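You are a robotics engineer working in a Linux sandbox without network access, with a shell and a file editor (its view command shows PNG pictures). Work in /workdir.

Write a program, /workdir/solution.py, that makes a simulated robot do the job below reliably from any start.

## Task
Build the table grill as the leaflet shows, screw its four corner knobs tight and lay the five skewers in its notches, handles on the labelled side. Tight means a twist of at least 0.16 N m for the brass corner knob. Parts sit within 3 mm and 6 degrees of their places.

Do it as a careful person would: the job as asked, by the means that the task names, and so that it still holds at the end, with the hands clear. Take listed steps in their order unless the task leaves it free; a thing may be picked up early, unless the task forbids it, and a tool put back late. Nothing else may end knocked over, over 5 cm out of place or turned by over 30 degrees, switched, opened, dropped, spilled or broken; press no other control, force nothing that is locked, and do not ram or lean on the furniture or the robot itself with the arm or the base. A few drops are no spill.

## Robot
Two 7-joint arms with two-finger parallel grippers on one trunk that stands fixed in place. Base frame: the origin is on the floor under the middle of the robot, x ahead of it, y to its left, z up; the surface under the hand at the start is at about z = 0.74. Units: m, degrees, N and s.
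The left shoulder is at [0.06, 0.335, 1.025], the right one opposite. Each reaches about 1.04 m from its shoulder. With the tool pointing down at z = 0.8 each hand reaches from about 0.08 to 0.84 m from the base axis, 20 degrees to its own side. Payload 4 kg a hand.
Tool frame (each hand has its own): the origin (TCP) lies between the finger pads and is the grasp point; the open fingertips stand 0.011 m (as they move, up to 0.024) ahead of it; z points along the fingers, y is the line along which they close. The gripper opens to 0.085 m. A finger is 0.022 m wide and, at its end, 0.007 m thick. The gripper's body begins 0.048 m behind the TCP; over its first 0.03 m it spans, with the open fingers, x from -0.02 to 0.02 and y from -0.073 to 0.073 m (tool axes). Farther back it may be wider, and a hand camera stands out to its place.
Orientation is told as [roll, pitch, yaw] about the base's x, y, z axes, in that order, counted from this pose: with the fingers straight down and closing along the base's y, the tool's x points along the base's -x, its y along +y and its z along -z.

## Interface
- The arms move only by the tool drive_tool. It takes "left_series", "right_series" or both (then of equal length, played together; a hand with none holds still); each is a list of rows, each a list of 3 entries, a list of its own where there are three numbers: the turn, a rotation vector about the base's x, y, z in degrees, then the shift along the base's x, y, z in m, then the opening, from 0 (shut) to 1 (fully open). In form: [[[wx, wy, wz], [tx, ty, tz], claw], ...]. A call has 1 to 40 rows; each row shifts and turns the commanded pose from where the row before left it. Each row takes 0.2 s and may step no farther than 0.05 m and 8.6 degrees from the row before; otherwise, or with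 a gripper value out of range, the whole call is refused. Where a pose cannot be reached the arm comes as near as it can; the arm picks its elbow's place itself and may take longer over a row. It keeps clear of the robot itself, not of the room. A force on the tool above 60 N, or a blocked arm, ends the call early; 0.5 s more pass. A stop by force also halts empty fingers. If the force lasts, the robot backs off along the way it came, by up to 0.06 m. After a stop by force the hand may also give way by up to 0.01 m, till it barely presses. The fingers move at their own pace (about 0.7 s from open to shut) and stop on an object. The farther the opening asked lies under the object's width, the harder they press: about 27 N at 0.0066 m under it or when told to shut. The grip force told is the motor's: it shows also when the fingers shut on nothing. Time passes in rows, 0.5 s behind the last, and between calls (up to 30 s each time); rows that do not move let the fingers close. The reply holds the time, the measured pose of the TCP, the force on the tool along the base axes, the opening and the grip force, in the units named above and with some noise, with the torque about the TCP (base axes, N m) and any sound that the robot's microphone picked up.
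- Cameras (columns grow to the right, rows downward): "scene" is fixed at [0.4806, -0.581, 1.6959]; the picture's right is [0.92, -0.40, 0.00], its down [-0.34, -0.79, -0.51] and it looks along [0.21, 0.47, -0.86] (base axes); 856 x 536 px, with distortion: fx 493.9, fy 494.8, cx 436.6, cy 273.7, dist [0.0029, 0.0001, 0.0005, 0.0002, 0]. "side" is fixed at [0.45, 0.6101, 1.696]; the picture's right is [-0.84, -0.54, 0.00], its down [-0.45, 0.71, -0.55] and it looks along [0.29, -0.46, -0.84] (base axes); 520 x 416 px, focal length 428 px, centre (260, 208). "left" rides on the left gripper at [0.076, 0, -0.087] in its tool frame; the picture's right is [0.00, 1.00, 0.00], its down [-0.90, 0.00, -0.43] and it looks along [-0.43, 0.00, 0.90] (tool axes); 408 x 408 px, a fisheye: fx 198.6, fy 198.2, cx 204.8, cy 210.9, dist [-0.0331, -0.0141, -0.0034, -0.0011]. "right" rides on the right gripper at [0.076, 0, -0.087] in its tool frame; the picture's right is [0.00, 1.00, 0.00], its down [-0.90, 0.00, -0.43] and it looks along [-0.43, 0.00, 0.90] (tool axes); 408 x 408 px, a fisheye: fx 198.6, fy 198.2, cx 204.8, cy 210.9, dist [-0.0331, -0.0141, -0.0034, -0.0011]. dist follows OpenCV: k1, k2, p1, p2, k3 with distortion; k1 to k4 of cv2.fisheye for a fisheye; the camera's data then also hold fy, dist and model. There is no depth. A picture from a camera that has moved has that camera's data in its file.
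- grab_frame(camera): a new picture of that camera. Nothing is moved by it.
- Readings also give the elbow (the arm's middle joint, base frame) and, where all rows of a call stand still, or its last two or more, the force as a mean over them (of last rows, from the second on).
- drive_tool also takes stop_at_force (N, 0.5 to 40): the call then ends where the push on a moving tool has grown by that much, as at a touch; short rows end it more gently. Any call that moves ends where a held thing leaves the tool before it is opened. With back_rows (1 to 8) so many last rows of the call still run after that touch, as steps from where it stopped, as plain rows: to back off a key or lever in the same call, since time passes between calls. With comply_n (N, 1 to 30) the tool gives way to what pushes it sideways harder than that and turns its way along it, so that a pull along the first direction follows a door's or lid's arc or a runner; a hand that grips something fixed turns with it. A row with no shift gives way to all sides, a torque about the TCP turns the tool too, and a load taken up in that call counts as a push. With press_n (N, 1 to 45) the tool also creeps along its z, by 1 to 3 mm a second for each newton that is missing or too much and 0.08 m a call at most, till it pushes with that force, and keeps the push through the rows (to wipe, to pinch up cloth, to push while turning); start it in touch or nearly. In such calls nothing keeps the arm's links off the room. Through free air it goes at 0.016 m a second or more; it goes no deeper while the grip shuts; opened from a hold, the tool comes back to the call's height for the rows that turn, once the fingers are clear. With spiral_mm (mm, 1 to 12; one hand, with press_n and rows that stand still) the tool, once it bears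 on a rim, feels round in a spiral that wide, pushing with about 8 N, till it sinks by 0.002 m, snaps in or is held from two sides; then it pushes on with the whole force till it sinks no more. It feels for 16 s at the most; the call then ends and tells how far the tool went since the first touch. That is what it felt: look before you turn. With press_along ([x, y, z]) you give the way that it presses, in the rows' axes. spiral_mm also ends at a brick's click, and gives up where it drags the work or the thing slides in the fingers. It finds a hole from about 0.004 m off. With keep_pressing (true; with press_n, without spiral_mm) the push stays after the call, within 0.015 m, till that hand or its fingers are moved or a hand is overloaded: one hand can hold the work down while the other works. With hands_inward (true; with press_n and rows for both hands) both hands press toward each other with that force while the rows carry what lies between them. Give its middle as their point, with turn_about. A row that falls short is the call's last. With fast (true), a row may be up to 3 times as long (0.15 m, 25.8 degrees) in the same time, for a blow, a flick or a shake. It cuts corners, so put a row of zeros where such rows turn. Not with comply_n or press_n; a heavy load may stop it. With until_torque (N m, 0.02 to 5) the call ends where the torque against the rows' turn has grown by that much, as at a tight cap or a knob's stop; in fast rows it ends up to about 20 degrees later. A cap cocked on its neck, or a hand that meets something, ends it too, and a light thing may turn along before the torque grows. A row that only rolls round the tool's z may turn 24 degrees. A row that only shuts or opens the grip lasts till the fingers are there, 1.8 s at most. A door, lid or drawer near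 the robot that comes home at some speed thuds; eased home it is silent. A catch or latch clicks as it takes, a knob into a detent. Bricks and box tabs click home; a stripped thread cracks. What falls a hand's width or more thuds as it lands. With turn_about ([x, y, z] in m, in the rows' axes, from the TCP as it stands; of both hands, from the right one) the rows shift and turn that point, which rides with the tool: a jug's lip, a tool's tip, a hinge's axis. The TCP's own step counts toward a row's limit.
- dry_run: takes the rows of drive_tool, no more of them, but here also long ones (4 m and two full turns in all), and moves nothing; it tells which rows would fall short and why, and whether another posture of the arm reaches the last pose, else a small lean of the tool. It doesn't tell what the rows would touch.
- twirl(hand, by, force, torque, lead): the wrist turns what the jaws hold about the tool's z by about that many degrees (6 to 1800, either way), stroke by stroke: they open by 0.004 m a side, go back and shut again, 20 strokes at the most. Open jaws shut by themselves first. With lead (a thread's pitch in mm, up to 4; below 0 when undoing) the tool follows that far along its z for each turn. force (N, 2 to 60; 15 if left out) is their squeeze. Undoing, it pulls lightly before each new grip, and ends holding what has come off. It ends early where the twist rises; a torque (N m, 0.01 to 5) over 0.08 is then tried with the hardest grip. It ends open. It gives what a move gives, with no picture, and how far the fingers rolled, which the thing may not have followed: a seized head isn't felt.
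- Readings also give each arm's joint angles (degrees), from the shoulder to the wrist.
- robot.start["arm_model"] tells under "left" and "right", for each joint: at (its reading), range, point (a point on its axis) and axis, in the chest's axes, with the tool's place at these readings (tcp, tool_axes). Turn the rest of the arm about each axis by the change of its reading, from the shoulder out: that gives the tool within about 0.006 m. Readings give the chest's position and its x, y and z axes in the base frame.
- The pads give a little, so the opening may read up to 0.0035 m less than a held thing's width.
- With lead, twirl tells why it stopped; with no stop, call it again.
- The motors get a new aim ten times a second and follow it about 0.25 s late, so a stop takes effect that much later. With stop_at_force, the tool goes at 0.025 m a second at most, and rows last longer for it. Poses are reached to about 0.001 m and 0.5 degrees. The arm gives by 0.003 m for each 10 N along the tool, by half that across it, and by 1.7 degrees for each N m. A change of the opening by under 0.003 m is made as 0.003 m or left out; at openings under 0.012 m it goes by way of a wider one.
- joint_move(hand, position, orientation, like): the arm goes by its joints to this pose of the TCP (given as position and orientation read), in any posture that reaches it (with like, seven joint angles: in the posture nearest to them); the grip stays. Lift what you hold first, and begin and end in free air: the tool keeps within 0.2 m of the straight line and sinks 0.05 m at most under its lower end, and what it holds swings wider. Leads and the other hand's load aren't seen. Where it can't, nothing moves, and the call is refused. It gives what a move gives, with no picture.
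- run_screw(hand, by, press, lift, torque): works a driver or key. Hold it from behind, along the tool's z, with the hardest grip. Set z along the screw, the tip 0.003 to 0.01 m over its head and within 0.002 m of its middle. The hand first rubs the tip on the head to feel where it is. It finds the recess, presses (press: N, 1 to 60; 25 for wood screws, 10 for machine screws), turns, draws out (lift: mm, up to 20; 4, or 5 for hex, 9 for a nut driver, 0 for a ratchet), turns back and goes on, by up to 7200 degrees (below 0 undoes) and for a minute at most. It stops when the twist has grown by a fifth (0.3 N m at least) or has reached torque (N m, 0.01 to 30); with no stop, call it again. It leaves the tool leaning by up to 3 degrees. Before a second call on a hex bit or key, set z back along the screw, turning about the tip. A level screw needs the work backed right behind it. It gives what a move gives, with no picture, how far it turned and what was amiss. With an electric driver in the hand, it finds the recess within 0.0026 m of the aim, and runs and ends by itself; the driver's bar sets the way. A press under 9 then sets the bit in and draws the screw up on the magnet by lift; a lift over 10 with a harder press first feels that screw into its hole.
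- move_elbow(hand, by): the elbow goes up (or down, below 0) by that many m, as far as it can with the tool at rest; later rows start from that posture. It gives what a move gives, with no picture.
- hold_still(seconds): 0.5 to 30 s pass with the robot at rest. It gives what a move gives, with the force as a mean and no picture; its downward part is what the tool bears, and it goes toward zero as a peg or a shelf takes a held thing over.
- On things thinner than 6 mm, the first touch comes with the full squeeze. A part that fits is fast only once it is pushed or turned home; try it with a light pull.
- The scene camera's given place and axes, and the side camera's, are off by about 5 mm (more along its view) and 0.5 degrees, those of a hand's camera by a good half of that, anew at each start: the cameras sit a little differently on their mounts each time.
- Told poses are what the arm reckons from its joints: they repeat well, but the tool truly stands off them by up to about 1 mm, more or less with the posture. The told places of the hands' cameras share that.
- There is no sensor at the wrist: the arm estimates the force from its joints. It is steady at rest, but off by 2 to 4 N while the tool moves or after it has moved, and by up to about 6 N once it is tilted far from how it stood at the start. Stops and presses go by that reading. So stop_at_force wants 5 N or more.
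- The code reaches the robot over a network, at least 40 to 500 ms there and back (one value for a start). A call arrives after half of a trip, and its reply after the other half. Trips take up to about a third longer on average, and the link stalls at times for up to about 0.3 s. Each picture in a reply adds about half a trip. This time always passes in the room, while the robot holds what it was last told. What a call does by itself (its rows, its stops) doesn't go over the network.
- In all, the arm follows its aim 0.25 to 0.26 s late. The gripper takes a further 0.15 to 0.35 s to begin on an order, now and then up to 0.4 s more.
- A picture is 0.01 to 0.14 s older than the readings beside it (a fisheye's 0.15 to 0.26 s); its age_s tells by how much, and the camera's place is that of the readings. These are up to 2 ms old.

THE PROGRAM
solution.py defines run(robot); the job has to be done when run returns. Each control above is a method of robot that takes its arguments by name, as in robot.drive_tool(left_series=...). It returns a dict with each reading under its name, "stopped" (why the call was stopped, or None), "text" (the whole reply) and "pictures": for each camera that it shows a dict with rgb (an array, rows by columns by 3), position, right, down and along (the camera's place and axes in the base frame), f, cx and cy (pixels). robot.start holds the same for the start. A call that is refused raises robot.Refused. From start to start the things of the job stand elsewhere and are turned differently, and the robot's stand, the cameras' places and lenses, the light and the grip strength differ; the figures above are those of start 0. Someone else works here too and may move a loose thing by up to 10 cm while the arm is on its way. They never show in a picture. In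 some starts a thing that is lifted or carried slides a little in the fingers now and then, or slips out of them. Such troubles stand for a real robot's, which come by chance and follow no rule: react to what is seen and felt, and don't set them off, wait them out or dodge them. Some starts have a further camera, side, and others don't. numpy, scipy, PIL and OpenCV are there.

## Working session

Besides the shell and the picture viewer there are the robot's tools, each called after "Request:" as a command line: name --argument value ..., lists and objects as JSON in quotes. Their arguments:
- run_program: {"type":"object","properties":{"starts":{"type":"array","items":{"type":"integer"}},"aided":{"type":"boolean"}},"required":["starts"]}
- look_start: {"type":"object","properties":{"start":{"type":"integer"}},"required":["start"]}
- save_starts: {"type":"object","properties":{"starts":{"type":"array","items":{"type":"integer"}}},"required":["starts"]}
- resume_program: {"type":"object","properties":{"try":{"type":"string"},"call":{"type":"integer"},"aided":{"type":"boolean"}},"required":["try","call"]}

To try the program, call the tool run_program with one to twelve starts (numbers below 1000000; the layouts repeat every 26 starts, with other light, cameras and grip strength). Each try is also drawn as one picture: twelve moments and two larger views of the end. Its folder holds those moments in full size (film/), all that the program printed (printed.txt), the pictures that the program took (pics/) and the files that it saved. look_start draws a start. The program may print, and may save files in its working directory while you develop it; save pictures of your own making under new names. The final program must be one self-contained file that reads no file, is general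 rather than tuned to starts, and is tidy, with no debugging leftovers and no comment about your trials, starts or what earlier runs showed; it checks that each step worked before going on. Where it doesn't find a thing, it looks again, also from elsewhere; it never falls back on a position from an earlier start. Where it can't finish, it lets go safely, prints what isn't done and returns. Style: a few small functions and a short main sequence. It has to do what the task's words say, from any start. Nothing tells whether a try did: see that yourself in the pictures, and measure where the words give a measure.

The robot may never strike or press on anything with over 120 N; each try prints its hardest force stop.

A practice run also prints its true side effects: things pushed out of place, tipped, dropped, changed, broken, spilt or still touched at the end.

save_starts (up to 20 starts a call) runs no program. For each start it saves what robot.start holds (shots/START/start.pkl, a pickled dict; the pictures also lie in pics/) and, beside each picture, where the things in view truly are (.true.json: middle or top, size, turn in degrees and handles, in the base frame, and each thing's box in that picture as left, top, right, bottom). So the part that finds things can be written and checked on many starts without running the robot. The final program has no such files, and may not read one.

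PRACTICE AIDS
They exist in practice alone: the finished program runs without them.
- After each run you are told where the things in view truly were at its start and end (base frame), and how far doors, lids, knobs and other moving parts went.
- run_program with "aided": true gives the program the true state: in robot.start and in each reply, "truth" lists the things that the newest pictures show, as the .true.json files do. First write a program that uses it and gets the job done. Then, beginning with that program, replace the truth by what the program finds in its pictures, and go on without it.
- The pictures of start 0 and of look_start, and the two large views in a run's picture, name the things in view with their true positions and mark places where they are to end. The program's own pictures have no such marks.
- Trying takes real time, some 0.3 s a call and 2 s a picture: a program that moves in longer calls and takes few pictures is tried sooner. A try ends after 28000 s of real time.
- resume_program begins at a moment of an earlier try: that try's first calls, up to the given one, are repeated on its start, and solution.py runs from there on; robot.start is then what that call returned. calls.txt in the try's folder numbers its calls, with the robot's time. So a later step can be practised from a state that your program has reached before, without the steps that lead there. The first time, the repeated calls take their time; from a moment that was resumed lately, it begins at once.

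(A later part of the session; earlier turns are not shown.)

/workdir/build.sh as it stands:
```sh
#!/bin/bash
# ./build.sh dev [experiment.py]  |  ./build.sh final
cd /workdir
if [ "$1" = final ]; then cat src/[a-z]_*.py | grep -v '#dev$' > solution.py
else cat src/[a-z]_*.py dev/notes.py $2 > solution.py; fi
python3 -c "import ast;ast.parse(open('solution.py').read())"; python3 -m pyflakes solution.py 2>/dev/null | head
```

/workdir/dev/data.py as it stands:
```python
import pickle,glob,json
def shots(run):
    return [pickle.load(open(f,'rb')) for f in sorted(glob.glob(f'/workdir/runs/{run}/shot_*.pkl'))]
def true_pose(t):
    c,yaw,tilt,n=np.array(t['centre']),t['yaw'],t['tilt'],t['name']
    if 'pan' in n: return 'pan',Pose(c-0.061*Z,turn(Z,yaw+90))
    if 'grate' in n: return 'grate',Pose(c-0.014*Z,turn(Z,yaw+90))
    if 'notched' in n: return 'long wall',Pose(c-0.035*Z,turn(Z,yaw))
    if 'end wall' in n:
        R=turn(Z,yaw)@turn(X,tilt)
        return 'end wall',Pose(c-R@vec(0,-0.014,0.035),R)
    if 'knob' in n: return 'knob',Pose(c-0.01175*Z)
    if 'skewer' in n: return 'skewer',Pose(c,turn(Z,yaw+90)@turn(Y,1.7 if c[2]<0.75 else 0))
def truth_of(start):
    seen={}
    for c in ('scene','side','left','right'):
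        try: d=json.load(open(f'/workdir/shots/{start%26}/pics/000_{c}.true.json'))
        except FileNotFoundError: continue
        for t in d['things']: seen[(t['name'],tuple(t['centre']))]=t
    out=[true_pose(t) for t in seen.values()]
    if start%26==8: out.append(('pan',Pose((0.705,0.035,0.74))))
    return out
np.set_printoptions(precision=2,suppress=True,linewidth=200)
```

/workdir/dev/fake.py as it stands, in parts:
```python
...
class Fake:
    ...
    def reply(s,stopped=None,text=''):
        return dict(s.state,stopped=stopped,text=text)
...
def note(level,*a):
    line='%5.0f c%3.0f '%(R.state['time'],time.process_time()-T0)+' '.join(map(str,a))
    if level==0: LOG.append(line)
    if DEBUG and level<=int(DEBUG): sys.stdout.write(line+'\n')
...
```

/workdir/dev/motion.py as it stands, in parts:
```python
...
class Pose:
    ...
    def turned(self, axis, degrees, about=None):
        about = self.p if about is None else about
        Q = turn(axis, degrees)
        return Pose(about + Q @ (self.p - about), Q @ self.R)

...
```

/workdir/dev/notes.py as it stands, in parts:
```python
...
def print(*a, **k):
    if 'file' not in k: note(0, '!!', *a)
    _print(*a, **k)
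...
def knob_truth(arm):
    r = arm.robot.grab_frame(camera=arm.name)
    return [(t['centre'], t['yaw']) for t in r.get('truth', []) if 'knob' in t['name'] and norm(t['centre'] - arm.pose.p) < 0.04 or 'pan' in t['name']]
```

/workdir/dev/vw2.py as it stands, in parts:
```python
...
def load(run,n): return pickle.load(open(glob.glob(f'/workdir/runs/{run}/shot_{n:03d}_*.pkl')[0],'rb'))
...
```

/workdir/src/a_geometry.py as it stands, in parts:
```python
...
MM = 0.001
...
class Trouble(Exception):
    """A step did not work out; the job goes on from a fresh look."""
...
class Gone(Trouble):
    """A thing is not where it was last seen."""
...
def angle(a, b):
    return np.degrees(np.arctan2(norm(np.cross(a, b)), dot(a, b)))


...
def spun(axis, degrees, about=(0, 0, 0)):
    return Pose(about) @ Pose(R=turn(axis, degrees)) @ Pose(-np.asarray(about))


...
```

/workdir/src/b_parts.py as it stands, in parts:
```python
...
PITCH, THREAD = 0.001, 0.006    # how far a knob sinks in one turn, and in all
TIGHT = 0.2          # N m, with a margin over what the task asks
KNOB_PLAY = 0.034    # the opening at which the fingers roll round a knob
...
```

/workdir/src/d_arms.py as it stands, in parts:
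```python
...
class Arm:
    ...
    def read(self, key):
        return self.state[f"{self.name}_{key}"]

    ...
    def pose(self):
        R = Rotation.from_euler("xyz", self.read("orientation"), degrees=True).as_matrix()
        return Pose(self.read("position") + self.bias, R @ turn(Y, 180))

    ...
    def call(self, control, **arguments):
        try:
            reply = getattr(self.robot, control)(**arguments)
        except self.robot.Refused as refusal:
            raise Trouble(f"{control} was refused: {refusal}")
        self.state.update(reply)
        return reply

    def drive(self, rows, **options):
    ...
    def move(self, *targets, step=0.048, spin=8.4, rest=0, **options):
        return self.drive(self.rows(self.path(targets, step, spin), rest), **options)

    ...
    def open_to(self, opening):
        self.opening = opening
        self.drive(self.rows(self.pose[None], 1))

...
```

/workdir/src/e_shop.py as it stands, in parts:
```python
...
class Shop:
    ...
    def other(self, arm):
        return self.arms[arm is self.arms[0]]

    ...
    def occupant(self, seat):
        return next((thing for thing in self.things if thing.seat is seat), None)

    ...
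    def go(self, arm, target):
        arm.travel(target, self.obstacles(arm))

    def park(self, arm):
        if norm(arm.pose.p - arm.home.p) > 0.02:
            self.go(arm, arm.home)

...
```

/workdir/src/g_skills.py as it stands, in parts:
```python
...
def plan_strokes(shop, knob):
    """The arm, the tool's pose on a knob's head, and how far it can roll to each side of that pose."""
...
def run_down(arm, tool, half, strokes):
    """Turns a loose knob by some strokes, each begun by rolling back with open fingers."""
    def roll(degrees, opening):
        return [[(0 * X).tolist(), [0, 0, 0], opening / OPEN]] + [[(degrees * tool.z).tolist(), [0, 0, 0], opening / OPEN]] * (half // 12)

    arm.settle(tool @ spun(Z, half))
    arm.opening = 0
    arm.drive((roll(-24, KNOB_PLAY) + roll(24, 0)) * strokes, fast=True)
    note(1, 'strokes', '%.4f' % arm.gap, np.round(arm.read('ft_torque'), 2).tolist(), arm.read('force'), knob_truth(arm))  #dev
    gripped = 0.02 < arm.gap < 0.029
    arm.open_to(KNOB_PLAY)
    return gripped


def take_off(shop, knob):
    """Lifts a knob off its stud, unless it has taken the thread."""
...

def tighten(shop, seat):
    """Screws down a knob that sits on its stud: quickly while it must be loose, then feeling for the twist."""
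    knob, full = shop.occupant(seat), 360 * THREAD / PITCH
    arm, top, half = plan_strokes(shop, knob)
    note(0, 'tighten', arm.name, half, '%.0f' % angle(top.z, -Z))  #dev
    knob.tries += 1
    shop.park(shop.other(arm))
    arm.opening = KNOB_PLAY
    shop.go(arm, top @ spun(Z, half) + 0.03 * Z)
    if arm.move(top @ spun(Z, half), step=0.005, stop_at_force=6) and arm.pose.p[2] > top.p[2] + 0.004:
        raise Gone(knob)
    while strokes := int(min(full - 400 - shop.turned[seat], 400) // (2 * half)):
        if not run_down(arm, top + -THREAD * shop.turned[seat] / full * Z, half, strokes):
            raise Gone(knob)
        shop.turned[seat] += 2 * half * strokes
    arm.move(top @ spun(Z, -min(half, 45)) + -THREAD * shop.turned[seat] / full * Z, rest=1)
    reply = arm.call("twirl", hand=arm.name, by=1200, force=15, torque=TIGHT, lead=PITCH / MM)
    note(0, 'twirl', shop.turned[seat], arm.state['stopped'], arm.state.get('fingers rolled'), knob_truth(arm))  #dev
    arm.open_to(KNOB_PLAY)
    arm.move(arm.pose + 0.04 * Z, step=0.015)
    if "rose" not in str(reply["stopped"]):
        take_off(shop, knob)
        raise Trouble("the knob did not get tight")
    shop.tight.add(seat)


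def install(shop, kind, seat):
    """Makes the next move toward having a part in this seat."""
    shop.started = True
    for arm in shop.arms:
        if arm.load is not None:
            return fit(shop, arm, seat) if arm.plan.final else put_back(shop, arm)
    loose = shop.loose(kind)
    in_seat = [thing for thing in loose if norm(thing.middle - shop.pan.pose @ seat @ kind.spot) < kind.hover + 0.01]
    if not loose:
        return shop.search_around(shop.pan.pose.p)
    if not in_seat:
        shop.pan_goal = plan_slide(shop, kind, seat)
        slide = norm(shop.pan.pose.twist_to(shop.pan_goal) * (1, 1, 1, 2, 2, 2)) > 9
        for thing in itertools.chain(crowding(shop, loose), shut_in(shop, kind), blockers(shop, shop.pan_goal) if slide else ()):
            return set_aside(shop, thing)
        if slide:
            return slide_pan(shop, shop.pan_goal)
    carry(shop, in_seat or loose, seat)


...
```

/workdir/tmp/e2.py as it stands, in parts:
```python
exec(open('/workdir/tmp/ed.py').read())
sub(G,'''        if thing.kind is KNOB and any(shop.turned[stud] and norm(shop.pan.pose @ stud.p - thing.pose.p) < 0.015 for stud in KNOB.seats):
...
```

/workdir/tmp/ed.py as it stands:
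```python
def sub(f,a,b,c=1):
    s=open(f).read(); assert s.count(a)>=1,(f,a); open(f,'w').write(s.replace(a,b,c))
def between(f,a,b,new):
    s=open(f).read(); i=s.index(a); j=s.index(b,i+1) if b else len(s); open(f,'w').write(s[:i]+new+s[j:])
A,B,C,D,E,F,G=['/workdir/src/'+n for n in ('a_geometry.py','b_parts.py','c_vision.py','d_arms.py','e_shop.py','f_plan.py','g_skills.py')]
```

```bash
cd /workdir && grep "twirl" runs/020_start0/log.txt | sed -E 's/off \[[^]]*\] \[[^]]*\]//; s/gap [0-9.]+ \[[^]]*\]//; s/the twist at the wrist //' | cut -c1-200 | head -8; grep -h "stroke\|twirl" runs/020_start4/log.txt runs/020_start11/log.txt | cut -c1-250 | tail -5;  grep -h "twirl" runs/02[12]*/log.txt | cut -c1-150 | awk '{printf "%s | ", $0} /rose/{print ""}' | sed -E 's/ +[0-9]+ c *[0-9]+ p[0-9]+ +twirl//g; s/the twist at the wrist rose to the torque asked for/ROSE/; s/, 0\)\]//g; s/None 40.0 \[\(//g' | cut -c1-260 | head -40
cat > tmp/grip.py <<'E'
import pickle,glob,numpy as np,re
for d in sorted(glob.glob('runs/02[1-4]*')):
    g={'left':[], 'right':[]}
    for f in sorted(glob.glob(d+'/p[0-9]*.pkl')):
        s=pickle.load(open(f,'rb'))['state']
        for a in g:
            if s[a+'_grip_force']>3: g[a].append((s[a+'_grip_force'],s[a+'_finger_gap']))
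    print(d[5:],*['%s shut %.0f knob %s'%(a,np.median([x for x,y in v if y<0.001] or [0]),np.round(np.unique([x for x,y in v if y>0.02])[:5]).tolist()) for a,v in g.items()])
E
python3 tmp/grip.py
```

```text
 191 c 30 p30 twirl {'by': 720, 'force': 15, 'torque': 0.2}   fingers rolled: 720.0 | strokes: 5 [([0.64, 0.165, 0.866], 134.0, 0)]
 249 c 30 p30 twirl {'by': 720, 'force': 15, 'torque': 0.2}   fingers rolled: 720.0 | strokes: 5 [([0.64, 0.165, 0.864], 135.0, 0)]
 314 c 30 p30 twirl {'by': 720, 'force': 15, 'torque': 0.2}   fingers rolled: 685.0 | strokes: 6 | stopped: rose to the torque asked for [([0.64, 0.165, 0.862], 139.0, 0)]
 325 c 30 p30 twirl {'by': 90, 'force': 15, 'torque': 0.2}   fingers rolled: 2.0 | strokes: 2 | stopped: rose to the torque asked for [([0.64, 0.165, 0.862], 136.0, 0)]
 441 c 34 p38 twirl {'by': 720, 'force': 15, 'torque': 0.2}   fingers rolled: 720.0 | strokes: 6 [([0.64, -0.095, 0.866], 167.0, 0)]
 500 c 34 p38 twirl {'by': 720, 'force': 15, 'torque': 0.2}   fingers rolled: 720.0 | strokes: 6 [([0.64, -0.095, 0.864], 166.0, 0)]
 566 c 34 p38 twirl {'by': 720, 'force': 15, 'torque': 0.2}   fingers rolled: 693.0 | strokes: 7 | stopped: rose to the torque asked for [([0.64, -0.095, 0.862], 173.0, 0)]
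 583 c 34 p38 twirl {'by': 90, 'force': 15, 'torque': 0.3}   fingers rolled: 90.0 | strokes: 3 [([0.64, -0.095, 0.862], 171.0, 0)]
 163 c 25 p28 stroke 90 tot 90 gap 0.0240 0.0240 [0.05, -0.04, 0.1] [0.16, -0.14, 0.35] [-2.3, 0.8, 0.3]  
 244 c 31 p33 stroke 120 tot 120 gap 0.0236 0.0236 [-0.06, -0.03, -0.03] [-0.03, -0.32, 0.09] [-0.5, 2.3, -2.0]  
 0.865, 139.0 | 0.863, 3.0 | 0.863, -123.0 | 0.863, 107.0 | 0.862, -14.0 | ROSE 15.0 [(0.862, -25.0 | 
 0.864, 153.0 | 0.863, 23.0 | 0.863, -106.0 | 0.863, 125.0 | 0.862, 35.0 | ROSE 22.0 [(0.862, -10.0 | 
1388 c 94 p139   twirl ROSE 1.0 [(0.862, 115.0 | 
1823 c117 p202   twirl 0.864, -60.0 | 0.863, -135.0 | 0.863, 65.0 | 0.862, -86.0 | ROSE 11.0 [(0.862, -96.0 | 
 ROSE 0.0 [(0.862, 113.0 | 
1247 c 92 p117   twirl 0.863, 115.0 | ROSE 2.0 [(0.862, 61.0 | 
1489 c 95 p125   twirl 0.863, 67.0 | ROSE 0.0 [(0.862, 147.0 | 
1764 c 99 p135   twirl 0.865, -76.0 | 0.864, -174.0 | 0.864, 143.0 | 0.863, -21.0 | 0.862, -180.0 | ROSE 0.0 [(0.862, 136.0 | 
 ROSE 1.0 [(0.862, -156.0 | 
1404 c249 p174   twirl 0.863, 148.0 | 0.863, 93.0 | 0.863, -5.0 | 0.862, -66.0 | ROSE 18.0 [(0.862, -78.0 | 
1744 c264 p184   twirl ROSE 22.0 [(0.862, -101.0 | 
1025 c130 p96   twirl 0.863, 5.0 | ROSE 17.0 [(0.862, -55.0 | 
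1398 c157 p106   twirl 0.863, 55.0 | ROSE 2.0 [(0.862, -83.0 | 
1741 c178 p116   twirl ROSE 2.0 [(0.862, 160.0 | 
2028 c192 p124   twirl ROSE 2.0 [(0.862, 74.0 | 
1344 c193 p157   twirl ROSE 11.0 [(0.862, -55.0 | 
1724 c215 p165   twirl ROSE 2.0 [(0.862, -136.0 | 
1963 c229 p173   twirl ROSE 17.0 [(0.862, -172.0 | 
2233 c251 p183   twirl ROSE 11.0 [(0.862, -65.0 | 
 0.863, 98.0 | 0.863, 44.0 | ROSE 1.0 [(0.862, -7.0 | 
1120 c156 p100   twirl 0.863, 161.0 | 0.863, 110.0 | ROSE 0.0 [(0.862, -135.0 | 
1499 c201 p116   twirl ROSE 2.0 [(0.862, 100.0 | 
 0.863, 76.0 | 0.863, -8.0 | 0.863, -67.0 | 0.863, -106.0 | ROSE 11.0 [(0.862, 160.0 | 
1176 c172 p116   twirl the grip shut on nothing 1.0 [(0.864, -172.0 | 
021_start1 left shut 22 knob [27.0] right shut 22 knob []
021_start14 left shut 18 knob [21.0, 22.0, 22.0, 22.0] right shut 18 knob [21.0, 22.0, 22.0, 22.0, 22.0]
021_start18 left shut 28 knob [35.0] right shut 28 knob []
021_start2 left shut 34 knob [44.0, 44.0] right shut 32 knob [43.0, 44.0, 44.0, 44.0, 44.0]
021_start24 left shut 20 knob [24.0, 25.0, 25.0] right shut 18 knob []
021_start7 left shut 29 knob [] right shut 29 knob []
022_start1 left shut 21 knob [26.0, 27.0] right shut 22 knob [26.0, 27.0, 27.0, 27.0]
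022_start13 left shut 21 knob [29.0, 30.0, 30.0, 30.0, 30.0] right shut 24 knob [30.0, 30.0]
022_start15 left shut 18 knob [21.0, 22.0, 22.0, 22.0] right shut 18 knob [22.0, 22.0, 23.0]
022_start20 left shut 34 knob [42.0, 43.0, 43.0] right shut 35 knob [42.0, 43.0, 43.0]
022_start24 left shut 18 knob [] right shut 19 knob []
022_start6 left shut 29 knob [35.0, 35.0, 36.0, 37.0] right shut 29 knob [35.0]
023_start0 left shut 20 knob [] right shut 22 knob [26.0, 27.0, 27.0]
023_start1 left shut 15 knob [26.0] right shut 22 knob []
023_start10 left shut 20 knob [24.0, 24.0, 25.0, 25.0, 25.0] right shut 14 knob [25.0]
023_start15 left shut 18 knob [] right shut 18 knob []
023_start19 left shut 33 knob [] right shut 33 knob []
023_start20 left shut 34 knob [] right shut 34 knob []
023_start24 left shut 20 knob [24.0, 25.0] right shut 18 knob []
023_start4 left shut 30 knob [] right shut 30 knob []
023_start5 left shut 17 knob [21.0] right shut 17 knob []
023_start7 left shut 29 knob [] right shut 28 knob []
023_start8 left shut 33 knob [] right shut 33 knob []
023_start9 left shut 27 knob [] right shut 29 knob []
024_start1 left shut 15 knob [27.0] right shut 22 knob [27.0]
024_start10 left shut 20 knob [] right shut 20 knob [25.0]
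024_start24 left shut 20 knob [25.0] right shut 18 knob [25.0, 25.0]
024_start3 left shut 35 knob [43.0] right shut 35 knob [43.0]
```

```bash
cd /workdir && python3 - <<'E'
exec(open('/workdir/tmp/ed.py').read())
between(G,"def tighten(shop, seat):","def install(",'''def tighten(shop, seat):
    """Screws a knob down its stud by the whole length of the thread, then turns on until the twist is felt."""
    knob, full = shop.occupant(seat), 360 * THREAD / PITCH
    arm, top, half = plan_strokes(shop, knob)
    gain = 2 * half - 0.6 * angle(top.z, -Z)     # the knob lags behind leaning fingers
    note(0, 'tighten', arm.name, half, '%.0f' % angle(top.z, -Z))  #dev
    knob.tries += 1
    shop.park(shop.other(arm))
    arm.opening = KNOB_PLAY
    shop.go(arm, top @ spun(Z, half) + 0.03 * Z)
    if arm.move(top @ spun(Z, half), step=0.005, stop_at_force=6) and arm.pose.p[2] > top.p[2] + 0.004:
        raise Gone(knob)
    while (left := full + 40 - shop.turned[seat]) > 0:
        strokes = int(np.ceil(min(left, 330) / gain))
        if not run_down(arm, top + -THREAD * shop.turned[seat] / full * Z, half, strokes):
            raise Gone(knob)
        shop.turned[seat] += gain * strokes
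    arm.move(top @ spun(Z, -min(half, 45)) + -THREAD * Z, rest=1)
    replies = (arm.call("twirl", hand=arm.name, by=300, force=20, torque=TIGHT, lead=PITCH / MM) for _ in range(3))
    tight = any("rose" in str(reply["stopped"]) for reply in replies)
    note(0, 'twirl', shop.turned[seat], arm.state['stopped'], arm.state.get('fingers rolled'), knob_truth(arm))  #dev
    arm.open_to(KNOB_PLAY)
    arm.move(arm.pose + 0.04 * Z, step=0.015)
    if not tight:
        take_off(shop, knob)
        raise Trouble("the knob did not get tight")
    shop.tight.add(seat)


''')
sub(G,'"""Turns a loose knob by','"""Turns a knob by')
sub(D,"        self.state.update(reply)\n","        self.state.update(reply)\n        if reply.get('heard'): note(1, 'heard', reply['heard'], control)  #dev\n")
E
cat > dev/x25.py <<'E'

_undone = undone
def undone(shop):
    if shop.arms[0].state['time'] > 3700:
        print('TIME LIMIT', list(_undone(shop))); return {}
    return _undone(shop)
E
grep -n -A12 "def twirl" dev/fake.py | head -30; ./build.sh dev dev/x25.py; (timeout 280 python3 dev/fake.py 21,22 2>&1 | tail -3) & timeout 280 python3 dev/fake.py 23,25 2>&1 | tail -3; wait
```

```text
84:    def twirl(s,hand,**o):
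85-        k=min((t for t in s.true if t.kind is KNOB),key=lambda t:norm(t.middle-s.arms[hand].pose.p))
86-        s.turn[k]+=min(o['by'],2140-s.turn[k]); s.state['time']+=60
87-        if s.turn[k]>2130 and k.pose.p[2]>0.855: k.pose=k.pose+-0.006*Z
88-        return s.reply('rose' if s.turn[k]>2130 else None)
89-    def move_elbow(s,**o): return s.reply()
90-    def joint_move(s,hand,position,orientation,like):
91-        s.put(s.arms[hand],Pose(position,Rotation.from_euler('xyz',orientation,degrees=True).as_matrix()@turn(Y,180))); return s.reply()
92-LOG=[]
93-def note(level,*a):
94-    line='%5.0f c%3.0f '%(R.state['time'],time.process_time()-T0)+' '.join(map(str,a))
95-    if level==0: LOG.append(line)
96-    if DEBUG and level<=int(DEBUG): sys.stdout.write(line+'\n')
23 ok t1387 c49 relays 1 slides 0 maxcost 7.0
       1285 c 41 drawn out [ -7.5  -12.99   0.  ]
25 ok t1411 c59 relays 2 slides 0 maxcost 7.6
21 ok t1339 c46 relays 0 slides 0 maxcost 7.0
22 ok t1448 c74 relays 3 slides 0 maxcost 7.0
```

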